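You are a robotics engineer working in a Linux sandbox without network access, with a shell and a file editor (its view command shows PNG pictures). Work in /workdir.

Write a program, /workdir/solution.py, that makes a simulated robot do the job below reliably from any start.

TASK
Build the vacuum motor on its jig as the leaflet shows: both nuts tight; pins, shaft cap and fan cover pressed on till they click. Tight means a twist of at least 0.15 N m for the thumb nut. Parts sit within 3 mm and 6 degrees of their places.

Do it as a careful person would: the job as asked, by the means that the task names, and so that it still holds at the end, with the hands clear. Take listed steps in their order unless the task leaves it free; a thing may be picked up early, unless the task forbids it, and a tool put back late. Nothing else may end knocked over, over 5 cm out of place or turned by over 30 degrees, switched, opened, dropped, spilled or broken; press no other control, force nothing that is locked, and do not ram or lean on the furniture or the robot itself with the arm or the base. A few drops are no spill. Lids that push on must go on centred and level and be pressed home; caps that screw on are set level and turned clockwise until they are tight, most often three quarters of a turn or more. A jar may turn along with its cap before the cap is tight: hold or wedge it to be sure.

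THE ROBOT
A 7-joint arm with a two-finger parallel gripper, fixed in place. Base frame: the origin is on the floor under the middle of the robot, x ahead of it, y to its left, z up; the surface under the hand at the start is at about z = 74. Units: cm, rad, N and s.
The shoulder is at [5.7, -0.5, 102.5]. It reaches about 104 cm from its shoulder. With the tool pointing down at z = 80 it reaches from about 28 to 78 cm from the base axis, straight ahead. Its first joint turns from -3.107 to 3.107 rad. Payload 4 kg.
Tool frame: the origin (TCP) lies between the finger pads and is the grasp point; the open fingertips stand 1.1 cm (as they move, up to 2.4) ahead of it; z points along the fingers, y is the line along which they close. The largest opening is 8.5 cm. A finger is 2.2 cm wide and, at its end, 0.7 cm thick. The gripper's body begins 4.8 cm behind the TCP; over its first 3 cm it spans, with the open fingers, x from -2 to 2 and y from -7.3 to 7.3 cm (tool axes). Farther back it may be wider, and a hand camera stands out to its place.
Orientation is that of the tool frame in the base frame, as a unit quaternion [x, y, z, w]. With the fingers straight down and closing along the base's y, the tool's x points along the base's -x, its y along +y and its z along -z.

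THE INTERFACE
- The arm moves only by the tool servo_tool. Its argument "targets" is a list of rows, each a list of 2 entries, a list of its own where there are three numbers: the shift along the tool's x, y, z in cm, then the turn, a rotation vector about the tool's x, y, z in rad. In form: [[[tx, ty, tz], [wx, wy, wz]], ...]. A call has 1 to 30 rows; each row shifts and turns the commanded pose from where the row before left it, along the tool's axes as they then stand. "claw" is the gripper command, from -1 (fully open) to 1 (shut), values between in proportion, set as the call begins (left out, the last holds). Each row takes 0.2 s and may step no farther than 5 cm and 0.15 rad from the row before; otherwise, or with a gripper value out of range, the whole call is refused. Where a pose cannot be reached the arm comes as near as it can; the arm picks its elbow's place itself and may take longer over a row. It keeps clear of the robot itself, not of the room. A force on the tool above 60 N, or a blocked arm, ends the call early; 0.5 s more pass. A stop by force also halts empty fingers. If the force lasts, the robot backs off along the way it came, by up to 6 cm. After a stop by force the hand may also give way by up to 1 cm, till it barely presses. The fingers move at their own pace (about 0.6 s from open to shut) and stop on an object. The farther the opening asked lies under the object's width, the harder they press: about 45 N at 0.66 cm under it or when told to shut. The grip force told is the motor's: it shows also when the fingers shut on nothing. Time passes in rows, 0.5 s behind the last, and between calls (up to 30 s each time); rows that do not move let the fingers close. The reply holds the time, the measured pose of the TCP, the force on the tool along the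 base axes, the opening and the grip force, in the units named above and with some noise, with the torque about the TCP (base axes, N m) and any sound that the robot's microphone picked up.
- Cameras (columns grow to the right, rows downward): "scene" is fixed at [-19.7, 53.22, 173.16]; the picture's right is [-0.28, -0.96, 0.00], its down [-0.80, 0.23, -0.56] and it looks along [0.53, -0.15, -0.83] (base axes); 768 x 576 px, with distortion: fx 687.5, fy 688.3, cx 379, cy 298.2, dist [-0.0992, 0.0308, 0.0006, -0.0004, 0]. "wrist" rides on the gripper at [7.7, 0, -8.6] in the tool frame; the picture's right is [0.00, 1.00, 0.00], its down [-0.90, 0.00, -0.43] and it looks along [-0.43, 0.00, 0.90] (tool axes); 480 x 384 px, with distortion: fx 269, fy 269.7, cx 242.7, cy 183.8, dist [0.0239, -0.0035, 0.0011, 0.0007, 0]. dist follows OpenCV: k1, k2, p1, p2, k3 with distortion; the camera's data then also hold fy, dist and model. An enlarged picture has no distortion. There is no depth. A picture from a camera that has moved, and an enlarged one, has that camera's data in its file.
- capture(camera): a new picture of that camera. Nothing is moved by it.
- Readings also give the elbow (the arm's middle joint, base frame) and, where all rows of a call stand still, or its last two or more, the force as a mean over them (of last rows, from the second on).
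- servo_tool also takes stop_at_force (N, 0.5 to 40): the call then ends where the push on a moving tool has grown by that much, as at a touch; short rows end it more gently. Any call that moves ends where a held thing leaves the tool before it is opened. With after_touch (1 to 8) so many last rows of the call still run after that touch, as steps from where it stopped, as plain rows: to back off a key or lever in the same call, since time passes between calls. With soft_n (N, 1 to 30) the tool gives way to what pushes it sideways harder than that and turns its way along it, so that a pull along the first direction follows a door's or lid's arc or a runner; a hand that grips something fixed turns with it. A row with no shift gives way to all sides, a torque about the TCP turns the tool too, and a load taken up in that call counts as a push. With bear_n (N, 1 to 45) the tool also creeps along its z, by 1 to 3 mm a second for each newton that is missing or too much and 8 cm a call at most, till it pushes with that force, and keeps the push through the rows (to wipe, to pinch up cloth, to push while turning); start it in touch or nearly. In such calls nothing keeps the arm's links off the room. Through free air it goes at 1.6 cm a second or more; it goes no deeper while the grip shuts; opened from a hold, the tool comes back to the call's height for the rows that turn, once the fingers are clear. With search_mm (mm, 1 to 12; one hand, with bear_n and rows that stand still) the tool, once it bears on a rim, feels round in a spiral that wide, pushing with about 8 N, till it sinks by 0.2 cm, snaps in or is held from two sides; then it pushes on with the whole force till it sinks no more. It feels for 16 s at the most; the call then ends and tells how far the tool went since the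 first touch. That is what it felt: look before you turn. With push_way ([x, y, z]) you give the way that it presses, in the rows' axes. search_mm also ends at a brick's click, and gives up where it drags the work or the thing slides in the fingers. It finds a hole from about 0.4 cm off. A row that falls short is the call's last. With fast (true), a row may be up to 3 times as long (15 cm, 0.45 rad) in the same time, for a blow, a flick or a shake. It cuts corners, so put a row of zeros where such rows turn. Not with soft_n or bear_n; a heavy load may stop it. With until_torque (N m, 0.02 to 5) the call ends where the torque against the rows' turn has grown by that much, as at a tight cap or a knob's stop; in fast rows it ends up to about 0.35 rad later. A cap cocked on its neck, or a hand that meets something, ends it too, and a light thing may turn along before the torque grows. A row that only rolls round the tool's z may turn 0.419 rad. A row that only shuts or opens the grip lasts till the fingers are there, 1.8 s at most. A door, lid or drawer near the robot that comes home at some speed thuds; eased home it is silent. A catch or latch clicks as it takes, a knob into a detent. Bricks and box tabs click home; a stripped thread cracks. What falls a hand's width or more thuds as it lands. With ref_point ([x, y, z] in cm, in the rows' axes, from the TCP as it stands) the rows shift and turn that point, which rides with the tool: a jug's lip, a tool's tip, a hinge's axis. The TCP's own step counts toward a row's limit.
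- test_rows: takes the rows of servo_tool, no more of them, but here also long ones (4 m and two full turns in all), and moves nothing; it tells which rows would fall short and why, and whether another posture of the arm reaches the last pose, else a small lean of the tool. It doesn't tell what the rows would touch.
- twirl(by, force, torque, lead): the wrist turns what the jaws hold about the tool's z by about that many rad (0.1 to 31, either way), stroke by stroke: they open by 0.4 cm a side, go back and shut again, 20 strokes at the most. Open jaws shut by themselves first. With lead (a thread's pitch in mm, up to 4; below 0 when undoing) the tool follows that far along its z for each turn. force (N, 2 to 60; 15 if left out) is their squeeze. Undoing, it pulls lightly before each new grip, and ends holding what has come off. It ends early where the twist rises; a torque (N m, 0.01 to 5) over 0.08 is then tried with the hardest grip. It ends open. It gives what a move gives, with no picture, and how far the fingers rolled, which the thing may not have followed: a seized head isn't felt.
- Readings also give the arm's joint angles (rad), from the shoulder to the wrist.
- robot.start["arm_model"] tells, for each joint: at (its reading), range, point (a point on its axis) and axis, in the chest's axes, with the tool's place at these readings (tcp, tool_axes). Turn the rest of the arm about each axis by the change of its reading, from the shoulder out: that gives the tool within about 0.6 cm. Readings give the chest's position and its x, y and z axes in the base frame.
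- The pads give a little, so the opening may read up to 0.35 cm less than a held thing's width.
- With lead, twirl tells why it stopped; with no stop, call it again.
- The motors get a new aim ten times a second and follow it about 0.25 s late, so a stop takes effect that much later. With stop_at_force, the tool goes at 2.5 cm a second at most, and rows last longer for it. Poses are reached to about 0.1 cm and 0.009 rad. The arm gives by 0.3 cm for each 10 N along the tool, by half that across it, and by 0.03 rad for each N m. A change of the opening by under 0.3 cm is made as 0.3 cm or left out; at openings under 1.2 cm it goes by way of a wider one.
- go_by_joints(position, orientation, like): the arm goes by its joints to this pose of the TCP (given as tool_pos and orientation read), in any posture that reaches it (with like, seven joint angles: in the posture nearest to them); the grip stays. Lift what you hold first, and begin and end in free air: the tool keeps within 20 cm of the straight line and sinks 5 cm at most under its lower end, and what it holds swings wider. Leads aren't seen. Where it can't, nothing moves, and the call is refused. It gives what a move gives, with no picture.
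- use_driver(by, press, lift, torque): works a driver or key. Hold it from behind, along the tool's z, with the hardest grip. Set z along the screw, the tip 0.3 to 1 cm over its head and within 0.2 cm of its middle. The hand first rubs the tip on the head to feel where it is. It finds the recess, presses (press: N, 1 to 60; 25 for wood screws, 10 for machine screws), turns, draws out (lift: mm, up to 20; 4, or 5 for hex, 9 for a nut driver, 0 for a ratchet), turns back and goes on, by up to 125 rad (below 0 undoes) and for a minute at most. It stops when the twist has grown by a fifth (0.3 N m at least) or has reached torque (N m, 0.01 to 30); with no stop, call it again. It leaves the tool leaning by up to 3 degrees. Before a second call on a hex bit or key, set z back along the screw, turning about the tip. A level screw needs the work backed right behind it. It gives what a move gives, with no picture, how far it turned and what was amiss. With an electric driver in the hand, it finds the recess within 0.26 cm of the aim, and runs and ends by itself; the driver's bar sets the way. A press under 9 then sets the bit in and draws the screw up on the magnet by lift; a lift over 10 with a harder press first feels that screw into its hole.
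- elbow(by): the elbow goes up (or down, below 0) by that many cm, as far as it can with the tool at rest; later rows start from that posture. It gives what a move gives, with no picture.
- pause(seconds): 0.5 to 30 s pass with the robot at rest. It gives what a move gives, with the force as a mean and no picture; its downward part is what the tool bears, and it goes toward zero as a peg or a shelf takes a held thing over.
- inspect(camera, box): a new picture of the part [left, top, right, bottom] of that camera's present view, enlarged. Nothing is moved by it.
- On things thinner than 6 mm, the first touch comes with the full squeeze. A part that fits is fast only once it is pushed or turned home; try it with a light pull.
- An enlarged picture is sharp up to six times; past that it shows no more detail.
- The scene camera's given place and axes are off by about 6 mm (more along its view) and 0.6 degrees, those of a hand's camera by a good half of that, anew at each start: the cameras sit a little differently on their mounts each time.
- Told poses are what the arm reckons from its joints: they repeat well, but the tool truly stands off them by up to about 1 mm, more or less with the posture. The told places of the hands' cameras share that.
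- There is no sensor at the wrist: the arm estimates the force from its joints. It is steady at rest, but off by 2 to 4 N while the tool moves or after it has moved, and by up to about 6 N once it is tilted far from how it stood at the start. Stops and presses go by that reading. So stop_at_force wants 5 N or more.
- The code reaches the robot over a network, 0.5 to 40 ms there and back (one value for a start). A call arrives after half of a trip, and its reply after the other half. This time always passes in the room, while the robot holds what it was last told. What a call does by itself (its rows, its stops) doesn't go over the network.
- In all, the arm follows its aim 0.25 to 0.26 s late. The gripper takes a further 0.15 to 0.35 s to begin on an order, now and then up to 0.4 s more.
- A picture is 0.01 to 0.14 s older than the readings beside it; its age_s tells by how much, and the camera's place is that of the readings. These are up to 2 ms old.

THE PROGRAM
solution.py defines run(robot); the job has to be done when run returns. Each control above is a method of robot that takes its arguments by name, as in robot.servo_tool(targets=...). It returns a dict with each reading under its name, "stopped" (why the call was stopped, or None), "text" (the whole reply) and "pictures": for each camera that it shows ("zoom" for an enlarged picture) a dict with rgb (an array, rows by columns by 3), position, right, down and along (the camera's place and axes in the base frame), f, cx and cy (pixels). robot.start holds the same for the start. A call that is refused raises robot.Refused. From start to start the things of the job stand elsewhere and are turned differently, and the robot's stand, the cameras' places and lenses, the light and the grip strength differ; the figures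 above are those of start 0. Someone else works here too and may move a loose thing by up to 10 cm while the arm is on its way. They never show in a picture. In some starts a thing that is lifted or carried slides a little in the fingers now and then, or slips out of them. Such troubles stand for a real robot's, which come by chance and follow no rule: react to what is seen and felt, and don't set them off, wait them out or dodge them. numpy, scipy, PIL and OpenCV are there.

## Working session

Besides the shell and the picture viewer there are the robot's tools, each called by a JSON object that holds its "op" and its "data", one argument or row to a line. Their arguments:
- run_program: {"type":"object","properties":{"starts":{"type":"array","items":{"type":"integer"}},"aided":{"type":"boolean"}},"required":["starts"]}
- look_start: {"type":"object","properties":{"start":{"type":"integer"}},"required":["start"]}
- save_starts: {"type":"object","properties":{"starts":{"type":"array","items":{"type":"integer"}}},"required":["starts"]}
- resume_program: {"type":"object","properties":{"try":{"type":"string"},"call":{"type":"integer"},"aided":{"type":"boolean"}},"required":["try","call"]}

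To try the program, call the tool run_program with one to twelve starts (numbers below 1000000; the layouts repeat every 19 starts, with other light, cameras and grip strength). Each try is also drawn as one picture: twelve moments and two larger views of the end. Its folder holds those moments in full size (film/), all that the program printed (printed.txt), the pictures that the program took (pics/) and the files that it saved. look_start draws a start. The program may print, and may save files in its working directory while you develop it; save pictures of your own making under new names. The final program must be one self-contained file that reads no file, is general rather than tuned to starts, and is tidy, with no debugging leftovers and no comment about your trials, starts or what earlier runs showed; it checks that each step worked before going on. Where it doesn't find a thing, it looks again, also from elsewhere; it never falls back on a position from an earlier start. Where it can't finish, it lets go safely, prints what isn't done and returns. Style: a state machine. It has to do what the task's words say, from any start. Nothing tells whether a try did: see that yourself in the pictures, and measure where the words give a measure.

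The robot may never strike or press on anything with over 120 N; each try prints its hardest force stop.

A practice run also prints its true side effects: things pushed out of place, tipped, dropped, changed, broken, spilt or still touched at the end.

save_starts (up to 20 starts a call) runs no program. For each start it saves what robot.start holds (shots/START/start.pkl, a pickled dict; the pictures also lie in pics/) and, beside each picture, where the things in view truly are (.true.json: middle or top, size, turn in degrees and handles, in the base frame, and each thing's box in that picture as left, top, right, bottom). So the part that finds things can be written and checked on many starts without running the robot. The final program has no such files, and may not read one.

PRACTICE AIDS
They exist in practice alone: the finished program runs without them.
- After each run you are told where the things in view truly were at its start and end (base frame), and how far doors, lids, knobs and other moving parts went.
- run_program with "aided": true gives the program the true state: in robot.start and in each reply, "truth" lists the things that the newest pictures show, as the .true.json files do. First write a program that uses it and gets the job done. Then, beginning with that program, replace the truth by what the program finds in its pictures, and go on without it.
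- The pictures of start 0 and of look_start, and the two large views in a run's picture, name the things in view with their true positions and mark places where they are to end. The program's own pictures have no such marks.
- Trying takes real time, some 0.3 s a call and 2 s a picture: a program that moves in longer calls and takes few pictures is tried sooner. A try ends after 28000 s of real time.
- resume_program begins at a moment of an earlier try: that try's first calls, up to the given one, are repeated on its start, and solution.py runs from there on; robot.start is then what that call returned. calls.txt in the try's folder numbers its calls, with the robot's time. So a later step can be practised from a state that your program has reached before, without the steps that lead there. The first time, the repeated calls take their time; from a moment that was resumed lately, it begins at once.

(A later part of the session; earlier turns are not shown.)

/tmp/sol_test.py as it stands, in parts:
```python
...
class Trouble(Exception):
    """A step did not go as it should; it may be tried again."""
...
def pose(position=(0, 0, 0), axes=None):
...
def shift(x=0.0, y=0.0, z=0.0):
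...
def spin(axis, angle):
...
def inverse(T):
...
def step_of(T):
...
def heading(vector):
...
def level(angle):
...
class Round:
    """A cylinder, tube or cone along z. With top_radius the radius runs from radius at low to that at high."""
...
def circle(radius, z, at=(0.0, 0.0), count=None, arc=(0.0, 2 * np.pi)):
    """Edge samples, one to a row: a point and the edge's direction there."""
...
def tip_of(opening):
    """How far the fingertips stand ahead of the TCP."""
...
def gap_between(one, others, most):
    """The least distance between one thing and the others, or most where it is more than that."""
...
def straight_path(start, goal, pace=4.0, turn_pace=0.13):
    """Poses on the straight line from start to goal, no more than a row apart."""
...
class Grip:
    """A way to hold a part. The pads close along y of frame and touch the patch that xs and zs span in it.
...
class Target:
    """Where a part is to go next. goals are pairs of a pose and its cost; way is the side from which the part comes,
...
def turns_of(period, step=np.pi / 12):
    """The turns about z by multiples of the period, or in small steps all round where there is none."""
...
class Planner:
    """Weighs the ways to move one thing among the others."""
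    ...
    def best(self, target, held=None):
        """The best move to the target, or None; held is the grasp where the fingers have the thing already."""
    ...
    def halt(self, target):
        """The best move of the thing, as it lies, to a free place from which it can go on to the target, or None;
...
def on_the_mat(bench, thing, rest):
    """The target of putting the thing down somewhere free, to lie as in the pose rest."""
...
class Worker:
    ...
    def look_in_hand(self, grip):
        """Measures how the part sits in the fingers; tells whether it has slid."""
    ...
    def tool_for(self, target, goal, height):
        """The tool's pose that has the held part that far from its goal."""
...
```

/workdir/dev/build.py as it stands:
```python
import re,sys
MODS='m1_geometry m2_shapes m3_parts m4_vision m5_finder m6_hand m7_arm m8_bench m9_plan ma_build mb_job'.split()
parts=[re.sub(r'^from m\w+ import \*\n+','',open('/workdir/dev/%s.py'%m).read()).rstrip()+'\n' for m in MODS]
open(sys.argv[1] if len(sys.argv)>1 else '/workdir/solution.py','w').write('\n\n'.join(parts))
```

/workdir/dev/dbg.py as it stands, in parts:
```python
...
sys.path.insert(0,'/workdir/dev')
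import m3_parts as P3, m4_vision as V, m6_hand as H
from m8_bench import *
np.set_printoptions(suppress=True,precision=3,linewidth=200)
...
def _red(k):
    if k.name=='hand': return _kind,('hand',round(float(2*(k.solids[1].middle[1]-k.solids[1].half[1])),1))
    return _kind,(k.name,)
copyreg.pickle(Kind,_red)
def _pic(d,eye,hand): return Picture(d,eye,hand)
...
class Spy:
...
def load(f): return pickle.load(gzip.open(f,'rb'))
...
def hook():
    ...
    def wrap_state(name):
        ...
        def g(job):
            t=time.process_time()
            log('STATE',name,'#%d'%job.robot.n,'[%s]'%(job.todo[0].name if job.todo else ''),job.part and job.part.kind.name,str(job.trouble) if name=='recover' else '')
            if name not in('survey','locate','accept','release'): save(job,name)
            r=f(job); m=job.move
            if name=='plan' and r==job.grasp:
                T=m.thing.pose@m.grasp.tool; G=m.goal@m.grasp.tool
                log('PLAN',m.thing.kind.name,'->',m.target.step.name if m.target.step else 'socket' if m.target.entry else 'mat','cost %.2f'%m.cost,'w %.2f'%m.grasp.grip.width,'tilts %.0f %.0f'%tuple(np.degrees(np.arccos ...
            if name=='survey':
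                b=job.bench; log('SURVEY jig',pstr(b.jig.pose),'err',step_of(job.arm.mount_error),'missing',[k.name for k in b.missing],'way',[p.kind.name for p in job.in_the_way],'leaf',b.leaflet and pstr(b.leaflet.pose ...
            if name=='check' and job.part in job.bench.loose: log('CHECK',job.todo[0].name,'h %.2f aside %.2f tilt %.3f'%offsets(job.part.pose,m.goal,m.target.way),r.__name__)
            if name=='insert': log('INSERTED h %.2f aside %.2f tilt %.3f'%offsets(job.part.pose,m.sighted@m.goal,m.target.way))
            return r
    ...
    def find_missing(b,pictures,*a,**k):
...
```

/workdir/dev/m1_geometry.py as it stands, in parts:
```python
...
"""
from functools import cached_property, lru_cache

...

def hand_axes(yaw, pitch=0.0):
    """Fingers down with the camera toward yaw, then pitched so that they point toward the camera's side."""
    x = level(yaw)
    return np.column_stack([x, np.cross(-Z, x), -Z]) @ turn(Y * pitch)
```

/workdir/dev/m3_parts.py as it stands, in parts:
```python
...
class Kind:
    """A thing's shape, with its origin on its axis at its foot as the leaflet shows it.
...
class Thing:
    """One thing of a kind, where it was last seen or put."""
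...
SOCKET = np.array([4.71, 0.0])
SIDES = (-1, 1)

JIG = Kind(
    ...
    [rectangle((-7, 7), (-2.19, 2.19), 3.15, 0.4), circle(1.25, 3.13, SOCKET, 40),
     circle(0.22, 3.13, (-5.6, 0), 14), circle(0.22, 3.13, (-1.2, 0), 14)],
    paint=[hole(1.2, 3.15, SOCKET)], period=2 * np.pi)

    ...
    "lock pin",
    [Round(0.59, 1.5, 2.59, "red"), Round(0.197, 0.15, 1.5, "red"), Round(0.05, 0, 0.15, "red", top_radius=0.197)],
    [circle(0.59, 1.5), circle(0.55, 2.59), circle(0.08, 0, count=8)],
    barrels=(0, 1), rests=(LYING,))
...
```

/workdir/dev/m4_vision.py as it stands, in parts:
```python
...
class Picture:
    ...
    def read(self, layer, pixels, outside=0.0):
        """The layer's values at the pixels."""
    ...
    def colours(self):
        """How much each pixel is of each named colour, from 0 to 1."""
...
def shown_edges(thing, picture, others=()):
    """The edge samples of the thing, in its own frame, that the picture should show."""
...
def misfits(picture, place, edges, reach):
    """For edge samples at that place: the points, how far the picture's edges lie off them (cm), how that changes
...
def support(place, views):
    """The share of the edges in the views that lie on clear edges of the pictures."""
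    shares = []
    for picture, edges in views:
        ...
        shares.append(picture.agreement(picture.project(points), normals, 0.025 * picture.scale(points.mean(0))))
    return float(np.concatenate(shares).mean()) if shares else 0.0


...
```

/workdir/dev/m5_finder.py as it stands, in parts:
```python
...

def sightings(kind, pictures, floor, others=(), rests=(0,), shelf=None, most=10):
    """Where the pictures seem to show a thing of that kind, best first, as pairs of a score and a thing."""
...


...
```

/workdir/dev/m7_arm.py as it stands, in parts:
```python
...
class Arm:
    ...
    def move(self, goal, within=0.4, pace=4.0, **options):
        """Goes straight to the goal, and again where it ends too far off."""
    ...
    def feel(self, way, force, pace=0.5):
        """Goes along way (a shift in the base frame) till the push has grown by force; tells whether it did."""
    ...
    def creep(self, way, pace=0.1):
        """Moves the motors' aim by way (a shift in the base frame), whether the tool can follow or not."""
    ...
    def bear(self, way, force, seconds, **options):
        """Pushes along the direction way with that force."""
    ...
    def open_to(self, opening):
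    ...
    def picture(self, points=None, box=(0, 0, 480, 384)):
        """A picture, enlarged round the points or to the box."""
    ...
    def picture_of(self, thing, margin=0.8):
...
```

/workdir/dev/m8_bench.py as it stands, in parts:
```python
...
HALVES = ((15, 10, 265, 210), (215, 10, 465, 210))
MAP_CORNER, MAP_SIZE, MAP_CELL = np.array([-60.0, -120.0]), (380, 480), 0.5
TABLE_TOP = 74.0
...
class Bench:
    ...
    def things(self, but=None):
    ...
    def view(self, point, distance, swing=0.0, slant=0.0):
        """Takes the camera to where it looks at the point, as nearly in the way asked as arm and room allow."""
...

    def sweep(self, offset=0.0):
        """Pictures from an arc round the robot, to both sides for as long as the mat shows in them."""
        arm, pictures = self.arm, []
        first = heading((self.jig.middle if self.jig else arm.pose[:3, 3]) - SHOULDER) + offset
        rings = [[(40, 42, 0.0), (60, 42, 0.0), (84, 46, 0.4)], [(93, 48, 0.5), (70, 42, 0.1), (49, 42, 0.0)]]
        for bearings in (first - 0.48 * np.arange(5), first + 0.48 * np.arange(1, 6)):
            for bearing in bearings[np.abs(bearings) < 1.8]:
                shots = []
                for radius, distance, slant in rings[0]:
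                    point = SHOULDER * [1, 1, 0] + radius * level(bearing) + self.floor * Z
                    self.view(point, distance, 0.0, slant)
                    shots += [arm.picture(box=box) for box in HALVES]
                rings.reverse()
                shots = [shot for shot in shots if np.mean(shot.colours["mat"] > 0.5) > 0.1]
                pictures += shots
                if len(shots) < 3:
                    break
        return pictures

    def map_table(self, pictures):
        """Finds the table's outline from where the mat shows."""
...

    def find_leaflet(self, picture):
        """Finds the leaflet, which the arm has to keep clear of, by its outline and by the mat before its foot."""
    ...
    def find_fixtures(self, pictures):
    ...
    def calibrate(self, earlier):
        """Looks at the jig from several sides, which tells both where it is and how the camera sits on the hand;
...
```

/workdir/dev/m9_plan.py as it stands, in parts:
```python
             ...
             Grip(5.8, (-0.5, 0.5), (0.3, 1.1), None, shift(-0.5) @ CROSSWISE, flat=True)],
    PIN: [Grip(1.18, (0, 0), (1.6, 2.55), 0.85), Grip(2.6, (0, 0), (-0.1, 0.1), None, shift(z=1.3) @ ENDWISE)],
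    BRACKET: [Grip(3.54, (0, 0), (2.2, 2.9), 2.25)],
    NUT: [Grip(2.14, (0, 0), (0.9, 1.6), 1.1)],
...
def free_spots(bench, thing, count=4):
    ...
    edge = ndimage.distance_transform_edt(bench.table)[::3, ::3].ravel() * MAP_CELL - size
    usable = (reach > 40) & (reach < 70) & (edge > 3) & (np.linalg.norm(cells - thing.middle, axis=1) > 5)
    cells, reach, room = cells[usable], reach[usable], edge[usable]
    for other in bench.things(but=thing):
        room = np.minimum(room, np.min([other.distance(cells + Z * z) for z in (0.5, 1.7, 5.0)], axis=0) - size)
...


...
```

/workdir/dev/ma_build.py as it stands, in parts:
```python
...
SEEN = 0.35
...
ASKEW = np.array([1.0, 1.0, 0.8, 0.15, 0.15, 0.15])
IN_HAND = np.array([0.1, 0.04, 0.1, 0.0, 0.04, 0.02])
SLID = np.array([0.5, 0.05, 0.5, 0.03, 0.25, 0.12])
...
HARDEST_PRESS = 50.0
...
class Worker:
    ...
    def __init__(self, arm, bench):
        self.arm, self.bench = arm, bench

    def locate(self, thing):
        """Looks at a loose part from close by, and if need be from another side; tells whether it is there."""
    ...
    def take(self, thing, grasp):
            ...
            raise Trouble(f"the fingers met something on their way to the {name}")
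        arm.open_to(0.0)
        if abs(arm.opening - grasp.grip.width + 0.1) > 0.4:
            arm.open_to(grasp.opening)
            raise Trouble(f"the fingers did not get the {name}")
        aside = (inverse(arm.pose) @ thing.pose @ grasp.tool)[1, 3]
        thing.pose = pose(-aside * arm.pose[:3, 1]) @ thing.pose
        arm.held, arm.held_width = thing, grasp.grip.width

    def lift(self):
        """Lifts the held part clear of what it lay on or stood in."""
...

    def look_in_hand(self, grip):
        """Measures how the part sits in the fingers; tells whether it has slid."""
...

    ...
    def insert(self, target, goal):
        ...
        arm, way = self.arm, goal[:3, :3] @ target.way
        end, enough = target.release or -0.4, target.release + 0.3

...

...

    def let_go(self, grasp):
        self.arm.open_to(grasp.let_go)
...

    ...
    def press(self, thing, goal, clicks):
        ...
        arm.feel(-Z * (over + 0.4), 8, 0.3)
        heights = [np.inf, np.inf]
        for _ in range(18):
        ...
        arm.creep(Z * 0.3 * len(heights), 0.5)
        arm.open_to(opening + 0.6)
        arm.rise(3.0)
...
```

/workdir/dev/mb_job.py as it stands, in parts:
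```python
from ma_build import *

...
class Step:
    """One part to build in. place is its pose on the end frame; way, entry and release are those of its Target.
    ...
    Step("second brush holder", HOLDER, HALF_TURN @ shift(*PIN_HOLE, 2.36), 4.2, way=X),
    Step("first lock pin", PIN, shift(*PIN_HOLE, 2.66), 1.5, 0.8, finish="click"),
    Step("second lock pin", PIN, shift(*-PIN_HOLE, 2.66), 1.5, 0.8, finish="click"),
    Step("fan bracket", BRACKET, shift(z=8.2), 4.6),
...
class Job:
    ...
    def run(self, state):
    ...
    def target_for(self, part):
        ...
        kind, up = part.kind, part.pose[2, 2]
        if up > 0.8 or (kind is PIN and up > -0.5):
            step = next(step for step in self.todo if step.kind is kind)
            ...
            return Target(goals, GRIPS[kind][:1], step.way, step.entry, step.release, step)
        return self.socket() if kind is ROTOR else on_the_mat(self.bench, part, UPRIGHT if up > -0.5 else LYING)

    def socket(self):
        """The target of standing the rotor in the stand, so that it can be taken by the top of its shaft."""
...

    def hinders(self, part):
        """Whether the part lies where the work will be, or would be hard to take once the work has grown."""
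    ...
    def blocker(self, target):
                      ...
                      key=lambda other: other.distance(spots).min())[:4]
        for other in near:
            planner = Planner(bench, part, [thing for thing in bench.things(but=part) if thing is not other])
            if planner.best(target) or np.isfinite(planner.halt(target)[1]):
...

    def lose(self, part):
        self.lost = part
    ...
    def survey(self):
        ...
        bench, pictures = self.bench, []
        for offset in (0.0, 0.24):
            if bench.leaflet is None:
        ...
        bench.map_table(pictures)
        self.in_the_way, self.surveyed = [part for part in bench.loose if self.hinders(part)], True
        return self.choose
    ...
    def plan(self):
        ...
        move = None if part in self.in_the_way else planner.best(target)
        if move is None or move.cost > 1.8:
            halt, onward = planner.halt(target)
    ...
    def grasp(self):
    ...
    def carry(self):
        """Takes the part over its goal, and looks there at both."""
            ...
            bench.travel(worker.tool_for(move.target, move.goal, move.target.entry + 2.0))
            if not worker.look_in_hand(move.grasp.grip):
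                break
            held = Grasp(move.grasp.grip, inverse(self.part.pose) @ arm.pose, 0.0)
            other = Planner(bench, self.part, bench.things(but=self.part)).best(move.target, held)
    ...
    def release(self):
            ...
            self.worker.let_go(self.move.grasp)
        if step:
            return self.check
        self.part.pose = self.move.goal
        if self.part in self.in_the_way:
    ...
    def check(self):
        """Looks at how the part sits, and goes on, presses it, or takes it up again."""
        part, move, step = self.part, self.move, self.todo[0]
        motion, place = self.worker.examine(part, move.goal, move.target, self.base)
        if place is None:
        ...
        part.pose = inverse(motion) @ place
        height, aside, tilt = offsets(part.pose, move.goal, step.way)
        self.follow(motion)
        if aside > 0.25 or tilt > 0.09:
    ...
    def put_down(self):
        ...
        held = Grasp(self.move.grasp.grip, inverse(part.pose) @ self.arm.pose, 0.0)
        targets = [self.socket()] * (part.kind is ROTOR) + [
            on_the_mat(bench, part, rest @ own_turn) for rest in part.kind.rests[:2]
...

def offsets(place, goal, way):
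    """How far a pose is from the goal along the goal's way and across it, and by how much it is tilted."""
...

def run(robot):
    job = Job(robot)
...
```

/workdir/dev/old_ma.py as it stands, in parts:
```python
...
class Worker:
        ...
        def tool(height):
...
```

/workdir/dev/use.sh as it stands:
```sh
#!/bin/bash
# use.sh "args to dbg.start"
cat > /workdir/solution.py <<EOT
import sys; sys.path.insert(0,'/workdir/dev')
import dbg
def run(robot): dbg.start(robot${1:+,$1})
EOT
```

View /tmp/v/f.png

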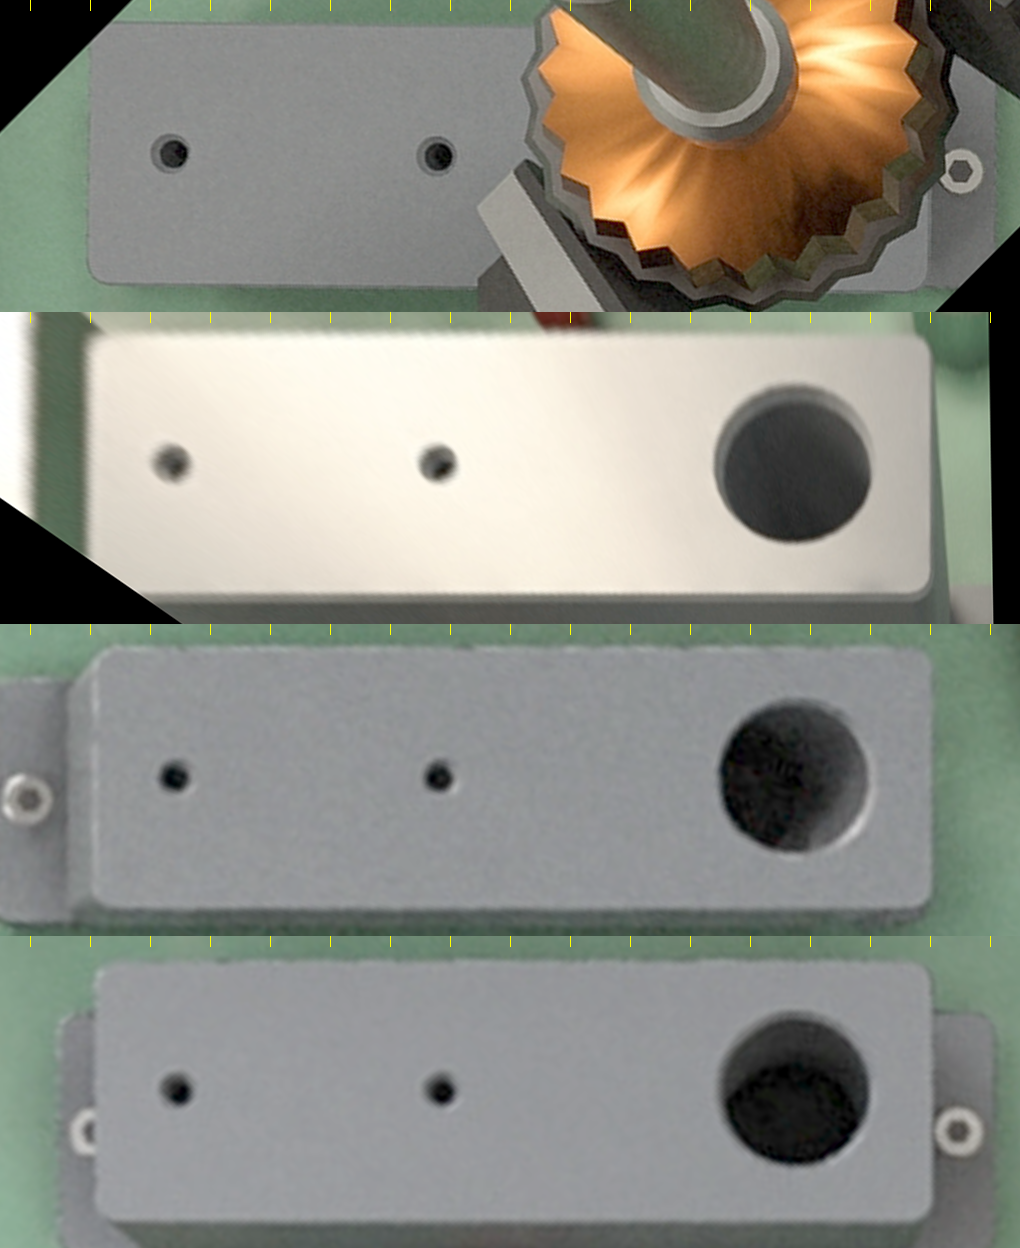

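```bash
cd /workdir/dev; ls ../runs/033_start20/film | tr '\n' ' '; python mont.py /tmp/v/f.png 2 1 ../shots/6/pics/000_scene.png ../shots/17/pics/000_scene.png; python - <<'EOF'
import json
for i in (1,3,2,6,17,9,12): print(i,json.load(open('/workdir/shots/%d/pics/000_scene.json'%i))['position'])
EOF
```

```text
00_0s.png 01_7s.png 02_13s.png 03_18s.png 04_24s.png 05_30s.png 06_30s.png 07_37s.png 08_42s.png 09_48s.png 10_51s.png 11_51s.png 1 [54.49, -35.23, 168.38]
3 [74.66, -27.06, 165.94]
2 [86.57, -56.98, 153.12]
6 [54.23, -68.91, 139.83]
17 [55.46, -73.17, 184.31]
9 [-55.13, 65.25, 170.78]
12 [-23.41, 39.45, 156.03]
```

View /tmp/v/f.png

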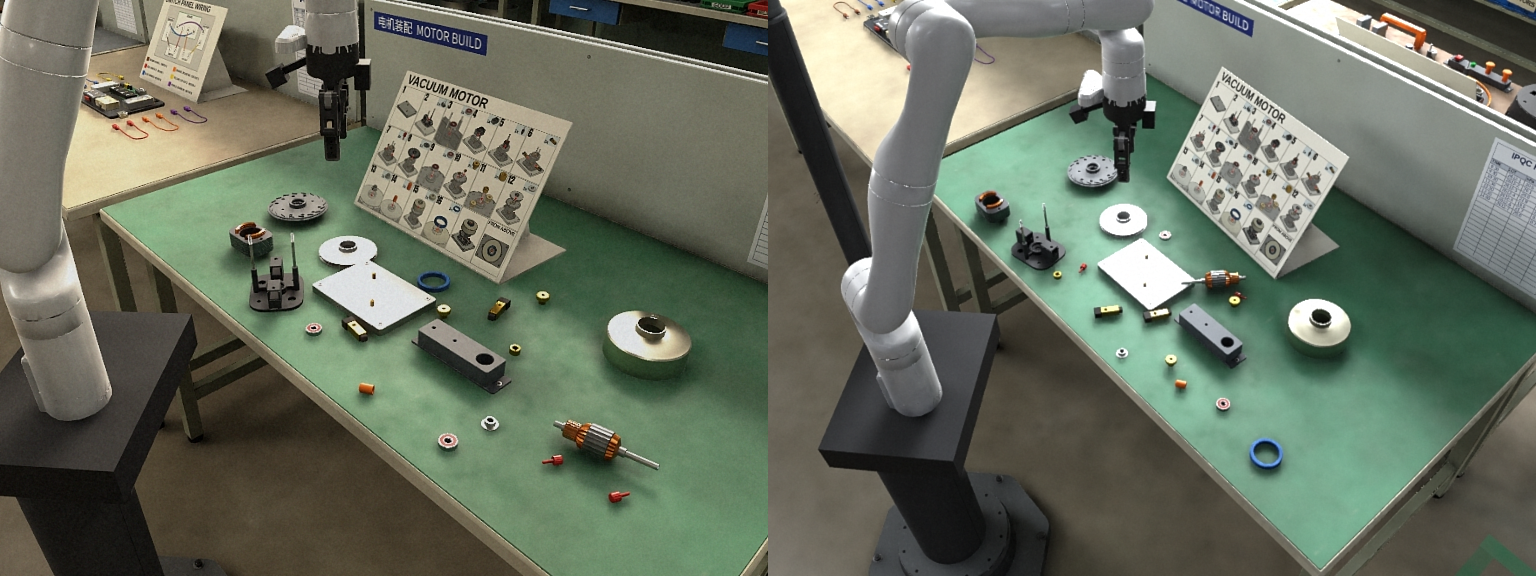

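```bash
cd /workdir/dev; cat > ed.py <<'EOF'
def edit(f,*pairs):
    p='/workdir/dev/'+f+'.py'; s=open(p).read()
    for a,b in zip(pairs[::2],pairs[1::2]):
        assert s.count(a)==1,(f,s.count(a),a[:70]); s=s.replace(a,b)
    open(p,'w').write(s)
def cut(f,a,b,new):
    p='/workdir/dev/'+f+'.py'; s=open(p).read(); assert s.count(a)==1,(f,s.count(a),a); i=s.index(a); j=s.index(b,i+1) if b else len(s)
    open(p,'w').write(s[:i]+new+s[j:])
EOF
python - <<'EOF'
from ed import *
edit('m1_geometry','from functools import','from copy import copy\nfrom functools import')
edit('m3_parts','''     circle(0.22, 3.13, (-5.6, 0), 14), circle(0.22, 3.13, (-1.2, 0), 14)],
''','''     *[circle(0.22, 3.05, at, 14) for at in PIN_RESTS], *[circle(0.32, 3.15, at, 14) for at in PIN_RESTS]],
''','SIDES = (-1, 1)\n','PIN_RESTS = [(-5.6, 0.0), (-1.2, 0.0)]\nSIDES = (-1, 1)\n',
'''[circle(0.59, 1.5), circle(0.55, 2.59), circle(0.08, 0, count=8)],''','''[circle(0.585, 1.5), circle(0.585, 2.52), circle(0.52, 2.59), circle(0.08, 0, count=8)],''',
'[Round(0.59, 1.5, 2.59, "red")','[Round(0.585, 1.5, 2.59, "red")')
edit('m4_vision','''    return float(np.concatenate(shares).mean()) if shares else 0.0
''','''    shares = np.concatenate(shares + [[0.0]])
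    return float(shares.sum() / max(len(shares), 40))


def traced(thing, picture):
    """The thing's kind with its edges moved onto those that the picture shows."""
    kind, edges = copy(thing.kind), shown_edges(thing, picture)
    points, offsets, slopes, clear = misfits(picture, thing.pose, edges, 0.06)
    edges[:, :3] = carry(inverse(thing.pose), points + slopes * (offsets / (slopes ** 2).sum(1))[:, None])
    kind.edges, kind.barrels = edges[clear > 0.4], []
    return kind
''')
cut('m8_bench','    def sweep(self','    def map_table','''    def sweep(self, offset=0.0):
        """Pictures of the table from arcs round the robot."""
        stops, pictures = [], []
        for k, bearing in enumerate(np.arange(FARTHEST_LEFT - offset, -1.6, -0.46)):
            for radius, distance, slant in RINGS[k % 2]:
                point = SHOULDER * [1, 1, 0] + radius * level(bearing) + self.floor * Z
                if np.linalg.norm(CELLS[self.table] - point, axis=1).min(initial=np.inf) < 5:
                    stops.append((point, distance, 0.0, slant))
        for stop in stops:
            try:
                self.view(*stop)
            except Trouble:
                continue
            pictures += [self.arm.picture(box=box) for box in HALVES]
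        return [picture for picture in pictures if np.mean(picture.colours["mat"] > 0.5) > 0.1]

''')
edit('m8_bench','MAP_CORNER, MAP_SIZE','''RINGS = ([(40, 42, 0.0), (60, 42, 0.0), (84, 46, 0.4)], [(93, 48, 0.5), (70, 42, 0.1), (49, 42, 0.0)])
FARTHEST_LEFT = 1.3
MAP_CORNER, MAP_SIZE''')
edit('m9_plan','''    PIN: [Grip(1.18, (0, 0), (1.6, 2.55), 0.85), Grip(2.6, (0, 0), (-0.1, 0.1), None, shift(z=1.3) @ ENDWISE)],
''','''    PIN: [Grip(1.17, (0, 0), (1.7, 2.55), 1.62), Grip(1.17, (0, 0), (1.6, 2.55), 0.85),
          Grip(2.6, (0, 0), (-0.1, 0.1), None, shift(z=1.3) @ ENDWISE)],
''','''    usable = (reach > 40) & (reach < 70) & (edge > 3) & (np.linalg.norm(cells - thing.middle, axis=1) > 5)
''','''    usable = (reach > 40) & (reach < 70) & (edge > 3) & (np.linalg.norm(cells - thing.middle, axis=1) > 5)
    usable &= np.abs(heading((cells - SHOULDER).T)) < FARTHEST_LEFT
''')
edit('ma_build','IN_HAND = np.array([0.1, 0.04, 0.1, 0.0, 0.04, 0.02])','IN_HAND = np.array([0.1, 0.06, 0.015, 0.0, 0.025, 0.01])',
'''        self.arm, self.bench = arm, bench
''','''        self.arm, self.bench = arm, bench
        self.grip = self.tracing = None
''')
cut('ma_build','        arm.open_to(0.0)\n','    def lift','''        arm.open_to(0.0)
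        aside = (inverse(arm.pose) @ thing.pose @ grasp.tool)[1, 3]
        thing.pose, self.grip, self.tracing = pose(-aside * arm.pose[:3, 1]) @ thing.pose, grasp.grip, thing.kind
        if abs(arm.opening - grasp.grip.width + 0.05) > 0.33 or self.look_in_hand(thing)[0] < SEEN:
            arm.open_to(grasp.opening)
            raise Trouble(f"the fingers did not get the {name}")
        arm.held, arm.held_width = thing, grasp.grip.width

''')
cut('ma_build','    def look_in_hand','    def sight','''    def look_in_hand(self, thing):
        """Measures how the part sits in the fingers, going by how it looked there before. Gives how well the picture
        bears that out, and whether the part has slid."""
        arm, before, play = self.arm, thing.pose, np.array([0, 0, 0, self.grip.play, 0, 0])
        pictures, pads = [arm.picture_of(thing, 1.2)], arm.pose @ shift(z=tip_of(self.grip.width) - 0.6)
        trace = Thing(self.tracing, thing.pose)
        place, borne = fit(trace, pictures, SLID + play, about=pads)
        if borne > fit(trace, pictures, IN_HAND / 4, about=pads)[1] + 0.15:
            thing.pose = place
        ray = carry(inverse(pads), pictures[0].eye[:3, 3])
        along_ray = pads @ spin(Y, np.arctan2(-ray[0], -ray[2]))
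        thing.pose, borne = fit(thing, pictures, IN_HAND + play, about=along_ray)
        if borne > SEEN:
            self.tracing = traced(thing, pictures[0])
        change = step_of(inverse(pads) @ thing.pose @ inverse(before) @ pads)
        return borne, np.linalg.norm(change[:3]) > 0.3 or np.linalg.norm(change[3:]) > 0.1

''')
cut('ma_build','        end, enough = target.release','    def let_go','''        end, depth = target.release or -0.4, target.entry - target.release
        enough = target.entry + 0.15 if depth < 0.3 else target.release + min(0.3, depth / 4)

        def height():
            return offsets(arm.held.pose, goal, target.way)[0]

        for above, pace in ((1.1, 0.6), (0.4, 0.4)):
            if height() > target.entry + above:
                arm.move(self.tool_for(target, goal, target.entry + above), pace=pace, stop_at_force=15)
        arm.run(straight_path(arm.aim, self.tool_for(target, goal, end), 0.3), stop_at_force=10)
        if not target.entry:
            return height() < 0.45
        for search in ({},) if depth < 0.5 else ({}, {"search_mm": 3}, {"search_mm": 5}):
            for _ in range(3):
                before = height()
                if before > enough:
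                    arm.bear(-way, 12, 0.4 if search else 1.0, **search)
                if height() > before - 0.15:
                    break
                if height() > enough:
                    arm.feel(way * (end - height()), 10, 0.3)
        return height() < enough and offsets(arm.held.pose, goal, target.way)[1] < 0.4

''')
cut('ma_build','        heights = [np.inf, np.inf]','        arm.open_to(opening + 0.6)','''        heights, pushed = [np.inf, np.inf], np.zeros(3)
        for _ in range(18):
            off, force = arm.pose[:3, 3] - tool[:3, 3], np.array(arm.reply["wrist_force"])
            heights.append(off[2])
            seated = not clicks and heights[-1] < 0.22 and heights[-3] - heights[-1] < 0.06
            if seated or arm.clicks > heard or force[2] > HARDEST_PRESS:
                break
            way = (0.015 * force - 0.5 * off) * [1, 1, 0] - 0.3 * Z
            if arm.creep(way)["stopped"]:
                pushed = np.zeros(3)
                break
            pushed = pushed + way
        arm.creep(0.6 * Z - pushed, 0.5)
''')
s=open('mb_job.py').read(); i=s.index('def offsets'); j=s.index('def run(robot)'); off=s[i:j]; open('mb_job.py','w').write(s[:i]+s[j:])
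edit('m1_geometry','def hand_axes',off+'def hand_axes')
edit('mb_job','2.66), 1.5, 0.8, finish="click"),\n    Step("second','2.66), 1.5, 0.55, finish="click"),\n    Step("second','2.66), 1.5, 0.8,','2.66), 1.5, 0.55,',
'if up > 0.8 or (kind is PIN and up > -0.5):','if up > 0.8:',
'''        return self.socket() if kind is ROTOR else on_the_mat(self.bench, part, UPRIGHT if up > -0.5 else LYING)
''','''        if up > -0.5 and kind in (ROTOR, PIN):
            return self.socket(kind)
        return on_the_mat(self.bench, part, UPRIGHT if up > -0.5 else LYING)
''','[self.socket()] * (part.kind is ROTOR) + [','([self.socket(part.kind)] if part.kind in (ROTOR, PIN) else []) + [',
'''            if not worker.look_in_hand(move.grasp.grip):
                break
''','''            borne, slid = worker.look_in_hand(self.part)
            if borne < LIKELY:
                raise Trouble(f"the {self.part.kind.name} doesn't show as it was taken")
            if not slid:
                break
''','if move is None or move.cost > 1.8:','if move is None or move.cost > (1.8 if target.step else 3.0 if target.entry else 4.0):',
'''        if step:
            return self.check
''','''        if self.move.target.entry:
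            return self.check
''','''        part, move, step = self.part, self.move, self.todo[0]
''','''        part, move, step = self.part, self.move, self.move.target.step
''','''        height, aside, tilt = offsets(part.pose, move.goal, step.way)
''','''        if not step:
            part.pose = place
            return self.plan
        height, aside, tilt = offsets(part.pose, move.goal, step.way)
''')
cut('mb_job','    def socket(self)','    def hinders','''    def socket(self, kind):
        """The target of standing the rotor or a pin in the stand, so that it can be taken from above."""
        seats, entry, release = ([(*SOCKET, 0.42)], 2.8, 0.0) if kind is ROTOR else ([(*at, 1.65) for at in PIN_RESTS], 1.5, 0.8)
        seats = [self.bench.stand.pose @ shift(*seat) for seat in seats]
        others = [other for other in self.bench.loose if other is not self.part]
        goals = [(seat @ own_turn, 0.0) for seat in seats for own_turn in turns_of(0.0)
                 if gap_between(Thing(kind, seat), others, 0.2) >= 0.2]
        return Target(goals, GRIPS[kind][1:2], Z, entry, release)

''')
cut('mb_job','        for other in near:\n','    def lose','''        for gone in [[other] for other in near] + [near[:2], near]:
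            planner = Planner(bench, part, [thing for thing in bench.things(but=part) if thing not in gone])
            if gone and (planner.best(target) or np.isfinite(planner.halt(target)[1])):
                return gone[0]
        raise Trouble(f"there is no way to move the {part.kind.name}")

''')
cut('mb_job','        for offset in (0.0, 0.24):','        self.in_the_way, self.surveyed','''        for offset in (0.0, 0.23):
            overview = self.arm.overview()
            if bench.leaflet is None:
                bench.find_leaflet(overview)
            bench.map_table(pictures + [overview])
            pictures += bench.sweep(offset)
            if not bench.find_fixtures(pictures):
                continue
            if self.arm.mounts is not None:
                bench.calibrate(pictures)
            bench.find_missing(pictures)
            if bench.leaflet and not bench.missing:
                break
        if not bench.find_fixtures(pictures):
            raise Trouble("the jig and its stand don't show")
        bench.map_table(pictures)
''')
edit('dbg',"    return _kind,(k.name,)\n","    if k is not KINDS[k.name]: return _trace,(k.name,k.edges)\n    return _kind,(k.name,)\ndef _trace(n,e):\n    k=Kind.__new__(Kind); k.__dict__.update(KINDS[n].__dict__); k.edges=e; k.barrels=[]; return k\nKind.__copy__=lambda k:_trace(k.name,k.edges)\n",
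"log('CHECK',job.todo[0].name,","log('CHECK',m.target.step.name if m.target.step else 'stand',")
EOF
grep -h -A1 "'claw': 1.0}" ../runs/032_start*/log.txt | grep -o "claw': 1.0}.* o [0-9.]*" | sed 's/.* o //' | sort -n | uniq -c | awk '{printf "%s:%s ",$2,$1}'; echo; grep -h "INSERTED" ../runs/032_start*/log.txt | awk '{print $5}' | sort -n | tr '\n' ' '; echo; grep -h "^SURVEY" ../runs/032_start*/log.txt | cut -c1-120; python -c "import dbg"
```

```text
0.0:5 0.61:1 0.77:1 0.79:1 0.8:2 0.89:1 1.15:1 1.16:2 1.17:3 1.37:2 1.99:2 2.0:6 2.08:1 2.09:1 2.11:2 2.12:1 2.52:1 2.55:1 2.57:3 2.59:2 2.6:1 3.91:1 3.92:3 3.97:1 5.81:1 5.83:1 5.87:1 5.88:1 5.92:1 5.93:1 
0.00 0.01 0.02 0.02 0.03 0.03 0.03 0.03 0.03 0.04 0.04 0.04 0.05 0.05 0.05 0.05 0.05 0.05 0.06 0.06 0.06 0.06 0.06 0.06 0.06 0.07 0.07 0.08 0.08 0.08 0.09 0.09 0.09 0.10 0.10 0.10 0.11 0.11 0.12 0.12 0.13 0.13 0.13 0.30 0.44 
SURVEY jig [46.416 34.854 74.067] yaw 134.4 tilt 0.1 err [-0.229  0.032 -0.145 -0.002  0.002  0.003] missing [] way [] l
SURVEY jig [49.893 31.501 74.048] yaw 135.2 tilt 0.1 err [ 0.278 -0.178 -0.118  0.006  0.003 -0.001] missing [] way ['br
SURVEY jig [56.937 24.421 74.059] yaw 134.7 tilt 0.1 err [-0.079 -0.031  0.38   0.     0.003  0.003] missing [] way [] l
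SURVEY jig [60.376 35.014 74.08 ] yaw 135.0 tilt 0.1 err [-0.096 -0.065  0.452 -0.004 -0.004 -0.   ] missing [] way ['in
```

```bash
cd /workdir/dev; sed -n '51,62p;101,105p;201,205p' /tmp/mon.txt | cut -c1-110; grep -h "^CHECK" ../runs/032_start*/log.txt | grep -v "lock pin" | sort | awk '{printf "%s ", $0; if (NR%2==0) print ""}' | sed 's/CHECK //g; s/aside/a/g; s/tilt/t/g'; ./use.sh
```

```text
14:47:17
  RSS %CPU CMD
14:48:17
  RSS %CPU CMD
14:49:17
  RSS %CPU CMD
14:57:17
  RSS %CPU CMD
15:17:18
  RSS %CPU CMD
end frame h -0.03 a 0.03 t 0.004 accept end frame h -0.04 a 0.04 t 0.002 accept 
end frame h -0.08 a 0.04 t 0.005 accept end frame h 0.03 a 0.05 t 0.002 accept 
first brush holder h -0.03 a 0.09 t 0.004 accept first brush holder h -0.03 a 0.12 t 0.007 accept 
first brush holder h -0.12 a 0.05 t 0.011 accept first brush holder h 0.01 a 0.17 t 0.004 accept 
lower bearing h 0.08 a 0.06 t 0.001 accept lower bearing h 0.09 a 0.05 t 0.001 accept 
lower bearing h 0.10 a 0.01 t 0.007 accept lower bearing h 0.10 a 0.01 t 0.008 accept 
lower bearing h 0.21 a 0.08 t 0.004 press lower bearing h 0.38 a 0.01 t 0.058 press 
lower bearing h 0.52 a 0.07 t 0.019 press lower bearing h 0.53 a 0.06 t 0.035 press 
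lower bearing h 0.53 a 0.07 t 0.015 press rotor h -0.03 a 0.08 t 0.003 accept 
rotor h -0.28 a 0.05 t 0.015 accept rotor h 0.04 a 0.03 t 0.008 accept 
rotor h 0.04 a 0.15 t 0.013 accept second brush holder h -0.00 a 0.15 t 0.004 accept 
second brush holder h -0.03 a 0.03 t 0.008 accept second brush holder h -0.07 a 0.05 t 0.010 accept 
second brush holder h 0.02 a 0.00 t 0.005 accept stator h -0.03 a 0.03 t 0.026 accept 
stator h 0.06 a 0.03 t 0.005 accept stator h 0.06 a 0.03 t 0.007 accept 
stator h 0.07 a 0.05 t 0.008 accept 
```

{"op": "run_program", "data": {
  "starts": [40,23,24,25,26]
}}

```text
start 40: the program ran to its end; ended at 751 s after 296 calls; force stops 0; side effects: none; picture: runs/034_start40/film.png
truly, at the start (base frame, cm): end frame middle [38.2, 25.4, 79.8], turned 121.0 degrees; wound stator middle [23.1, 38.2, 76.3], turned 134.0 degrees; wound rotor middle [73.0, -10.8, 76.0], turned 175.0 degrees; fan bracket middle [44.0, 57.2, 75.5], turned -154.0 degrees; shaft spacer middle [61.6, -3.8, 74.5], turned 125.0 degrees; fan impeller middle [49.8, 38.0, 75.0], turned -168.0 degrees; flanged collar middle [69.7, 1.3, 74.5], turned 13.0 degrees; inlet seal middle [74.2, 21.6, 74.5], turned -61.0 degrees; motor bearing middle [48.0, 16.0, 74.4], turned 5.0 degrees; brush holder middle [54.5, 6.9, 74.7], turned -153.0 degrees; motor bearing middle [79.4, 12.5, 74.4], turned -53.0 degrees; brush holder middle [66.2, 27.3, 74.7], turned 140.0 degrees; shaft cap middle [59.7, 11.6, 74.7], turned 128.0 degrees; fan cover middle [93.3, 7.1, 76.7], turned 93.0 degrees; lock pin middle [58.8, -6.6, 74.6], turned 169.0 degrees; lock pin middle [68.9, 5.5, 74.6], turned -55.0 degrees
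truly, at the end (base frame, cm): end frame middle [56.9, 24.4, 81.2], turned -45.0 degrees; wound stator middle [57.0, 24.4, 82.1], turned 135.0 degrees; wound rotor middle [56.9, 24.4, 82.9], turned 90.0 degrees; fan bracket middle [44.0, 57.2, 75.5], turned -154.0 degrees; shaft spacer middle [61.6, -3.8, 74.5], turned 125.0 degrees; fan impeller middle [49.8, 38.0, 75.0], turned -168.0 degrees; flanged collar middle [69.7, 1.3, 74.5], turned 13.0 degrees; inlet seal middle [74.2, 21.6, 74.5], turned -61.0 degrees; motor bearing middle [56.9, 24.4, 76.8], turned 7.0 degrees; motor bearing middle [79.4, 12.5, 74.4], turned -53.0 degrees; brush holder middle [59.8, 21.4, 78.5], turned -45.0 degrees; shaft cap middle [59.7, 11.6, 74.7], turned 128.0 degrees; fan cover middle [93.3, 7.1, 76.7], turned 93.0 degrees; lock pin middle [58.8, -6.6, 74.6], turned 169.0 degrees; lock pin middle [68.9, 5.5, 74.6], turned -55.0 degrees; thumb nut middle [61.2, 2.3, 74.9], turned -47.0 degrees

start 23: the program ran to its end; ended at 471 s after 222 calls; force stops 0; side effects: none; picture: runs/034_start23/film.png
truly, at the start (base frame, cm): end frame middle [38.2, 24.1, 79.8], turned 42.0 degrees; wound stator middle [27.8, 36.6, 76.3], turned -23.0 degrees; wound rotor middle [82.3, -6.7, 76.0], turned -74.0 degrees; fan bracket middle [37.6, 55.9, 75.5], turned -96.0 degrees; shaft spacer middle [48.0, 12.3, 74.5], turned -172.0 degrees; fan impeller middle [49.7, 41.7, 75.0], turned -11.0 degrees; flanged collar middle [81.1, 8.8, 74.5], turned 94.0 degrees; inlet seal middle [66.4, 31.6, 74.5], turned 65.0 degrees; motor bearing middle [52.2, 15.3, 74.4], turned -6.0 degrees; brush holder middle [48.0, 19.9, 74.7], turned 45.0 degrees; motor bearing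 middle [71.3, 0.0, 74.4], turned -139.0 degrees; brush holder middle [68.9, 18.9, 74.7], turned -22.0 degrees; shaft cap middle [63.6, 2.6, 74.7], turned -165.0 degrees; fan cover middle [97.6, 19.8, 76.7], turned 71.0 degrees; lock pin middle [65.8, -1.3, 74.6], turned -62.0 degrees; lock pin middle [54.2, 40.0, 75.6], turned -12.0 degrees
truly, at the end (base frame, cm): end frame middle [56.9, 24.4, 81.2], turned -45.0 degrees; wound stator middle [33.4, 36.0, 76.3], turned -22.0 degrees; wound rotor middle [82.3, -6.7, 76.0], turned -74.0 degrees; fan bracket middle [37.6, 55.9, 75.5], turned -96.0 degrees; shaft spacer middle [48.0, 12.3, 74.5], turned -172.0 degrees; fan impeller middle [49.7, 41.7, 75.0], turned -11.0 degrees; flanged collar middle [81.1, 8.8, 74.5], turned 94.0 degrees; inlet seal middle [66.4, 31.6, 74.5], turned 65.0 degrees; motor bearing middle [22.2, 53.4, 74.4], turned 30.0 degrees; brush holder middle [48.0, 19.9, 74.7], turned 45.0 degrees; motor bearing middle [71.3, 0.0, 74.4], turned -139.0 degrees; brush holder middle [68.9, 18.9, 74.7], turned -22.0 degrees; shaft cap middle [63.6, 2.6, 74.7], turned -165.0 degrees; fan cover middle [97.6, 19.8, 76.7], turned 71.0 degrees; lock pin middle [65.8, -1.3, 74.6], turned -62.0 degrees; lock pin middle [54.2, 40.0, 75.6], turned -12.0 degrees

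start 24: the program ran to its end; ended at 2013 s after 929 calls; force stops 1, the hardest at 60 N; side effects: none; picture: runs/034_start24/film.png
truly, at the start (base frame, cm): end frame middle [40.3, 43.3, 79.8], turned -19.0 degrees; wound stator middle [44.9, 68.6, 76.3], turned -134.0 degrees; wound rotor middle [40.6, -5.2, 76.0], turned -63.0 degrees; fan bracket middle [70.9, 73.8, 75.5], turned 169.0 degrees; shaft spacer middle [67.9, 27.9, 74.5], turned -65.0 degrees; fan impeller middle [61.2, 54.5, 75.0], turned 4.0 degrees; flanged collar middle [41.0, 2.2, 74.5], turned 62.0 degrees; inlet seal middle [66.6, 21.3, 74.5], turned 177.0 degrees; motor bearing middle [71.6, -4.4, 74.4], turned 69.0 degrees; brush holder middle [34.2, 25.7, 74.7], turned 48.0 degrees; motor bearing middle [35.6, 11.9, 74.4], turned 85.0 degrees; brush holder middle [67.0, 37.6, 74.7], turned 55.0 degrees; shaft cap middle [60.9, 11.8, 74.7], turned 145.0 degrees; fan cover middle [55.0, -15.4, 76.7], turned 93.0 degrees; lock pin middle [53.4, 35.7, 76.0], turned 57.0 degrees; lock pin middle [37.6, 32.0, 74.6], turned -56.0 degrees
truly, at the end (base frame, cm): end frame middle [52.5, 32.0, 81.2], turned 90.0 degrees; wound stator middle [52.5, 32.0, 82.1], turned -90.0 degrees; fan bracket middle [52.5, 32.0, 85.1], turned 89.0 degrees; fan impeller middle [52.5, 32.0, 88.7], turned -12.0 degrees; flanged collar middle [52.5, 32.0, 88.3], turned 77.0 degrees; inlet seal middle [52.5, 32.0, 90.3], turned -169.0 degrees; motor bearing middle [52.5, 32.0, 76.8], turned -52.0 degrees; brush holder middle [52.5, 36.2, 78.5], turned 90.0 degrees; shaft cap middle [52.5, 32.0, 89.9], turned 118.0 degrees; fan cover middle [52.5, 32.0, 88.2], turned 150.0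 degrees; lock pin middle [52.6, 36.7, 79.4], turned -136.0 degrees; leaflet middle [85.4, 34.2, 87.3], turned -101.0 degrees

start 25: the program ran to its end; ended at 1336 s after 609 calls; force stops 1, the hardest at 60 N; side effects: none; picture: runs/034_start25/film.png
truly, at the start (base frame, cm): end frame middle [29.5, 28.7, 79.8], turned -82.0 degrees; wound stator middle [21.8, 43.7, 76.3], turned 46.0 degrees; wound rotor middle [78.1, -6.7, 76.0], turned 58.0 degrees; fan bracket middle [28.3, 59.2, 75.5], turned -54.0 degrees; shaft spacer middle [69.0, 14.1, 74.5], turned -78.0 degrees; fan impeller middle [40.5, 42.8, 75.0], turned -50.0 degrees; flanged collar middle [64.0, -1.7, 74.5], turned 62.0 degrees; inlet seal middle [56.7, 33.0, 74.5], turned 150.0 degrees; motor bearing middle [58.3, -5.6, 74.4], turned -5.0 degrees; brush holder middle [44.2, 17.8, 74.7], turned 125.0 degrees; motor bearing middle [37.5, 17.9, 74.4], turned 29.0 degrees; brush holder middle [67.3, 24.6, 74.7], turned 60.0 degrees; shaft cap middle [47.0, 4.0, 74.7], turned -14.0 degrees; fan cover middle [89.0, 14.7, 76.7], turned -141.0 degrees; lock pin middle [78.7, -13.7, 74.6], turned 19.0 degrees; lock pin middle [71.3, -8.4, 74.6], turned -167.0 degrees
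truly, at the end (base frame, cm): end frame middle [46.3, 27.9, 81.2], turned 135.0 degrees; wound stator middle [46.2, 28.0, 82.1], turned -45.0 degrees; wound rotor middle [46.1, 27.9, 83.0], turned -119.0 degrees; fan bracket middle [20.9, 53.9, 75.5], turned -30.0 degrees; shaft spacer middle [69.0, 14.1, 74.5], turned -78.0 degrees; fan impeller middle [40.5, 42.8, 75.0], turned -50.0 degrees; inlet seal middle [56.7, 33.0, 74.5], turned 150.0 degrees; brush holder middle [49.3, 25.0, 78.5], turned -45.0 degrees; fan cover middle [89.0, 14.7, 76.7], turned -141.0 degrees; lock pin middle [49.6, 24.6, 79.4], turned 167.0 degrees; thumb nut middle [58.2, 23.1, 74.9], turned 133.0 degrees; thumb nut middle [75.1, 27.9, 74.9], turned -110.0 degrees; leaflet middle [61.0, 55.0, 87.3], turned -47.0 degrees

start 26: the program ran to its end; ended at 329 s after 73 calls; force stops 0; side effects: none; picture: runs/034_start26/film.png
truly, at the start (base frame, cm): end frame middle [40.7, 26.3, 79.8], turned -47.0 degrees; wound stator middle [26.5, 36.6, 76.3], turned -81.0 degrees; wound rotor middle [56.8, 3.5, 76.0], turned -47.0 degrees; fan bracket middle [43.3, 57.0, 75.5], turned 91.0 degrees; shaft spacer middle [45.4, 15.6, 74.5], turned -107.0 degrees; fan impeller middle [54.5, 36.1, 75.0], turned 154.0 degrees; flanged collar middle [88.2, -10.7, 74.5], turned 7.0 degrees; inlet seal middle [60.7, 1.0, 74.5], turned 92.0 degrees; motor bearing middle [35.4, 19.2, 74.4], turned -27.0 degrees; brush holder middle [72.5, 28.5, 74.7], turned 49.0 degrees; motor bearing middle [77.5, -12.6, 74.4], turned 158.0 degrees; brush holder middle [46.7, 11.6, 74.7], turned -99.0 degrees; shaft cap middle [70.6, 21.1, 74.7], turned 142.0 degrees; fan cover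 middle [104.8, 12.7, 76.7], turned -119.0 degrees; lock pin middle [66.2, 33.2, 74.6], turned 177.0 degrees; lock pin middle [69.8, 13.1, 74.6], turned -156.0 degrees
truly, at the end (base frame, cm): end frame middle [40.7, 26.3, 79.8], turned -47.0 degrees; wound stator middle [26.5, 36.6, 76.3], turned -81.0 degrees; wound rotor middle [56.8, 3.5, 76.0], turned -47.0 degrees; fan bracket middle [43.3, 57.0, 75.5], turned 91.0 degrees; shaft spacer middle [45.4, 15.6, 74.5], turned -107.0 degrees; fan impeller middle [54.5, 36.1, 75.0], turned 154.0 degrees; flanged collar middle [88.2, -10.7, 74.5], turned 7.0 degrees; inlet seal middle [60.7, 1.0, 74.5], turned 92.0 degrees; motor bearing middle [35.4, 19.2, 74.4], turned -27.0 degrees; brush holder middle [72.5, 28.5, 74.7], turned 49.0 degrees; motor bearing middle [77.5, -12.6, 74.4], turned 158.0 degrees; brush holder middle [46.7, 11.6, 74.7], turned -99.0 degrees; shaft cap middle [70.6, 21.1, 74.7], turned 142.0 degrees; fan cover middle [104.8, 12.7, 76.7], turned -119.0 degrees; lock pin middle [66.2, 33.2, 74.6], turned 177.0 degrees; lock pin middle [69.8, 13.1, 74.6], turned -156.0 degrees
```

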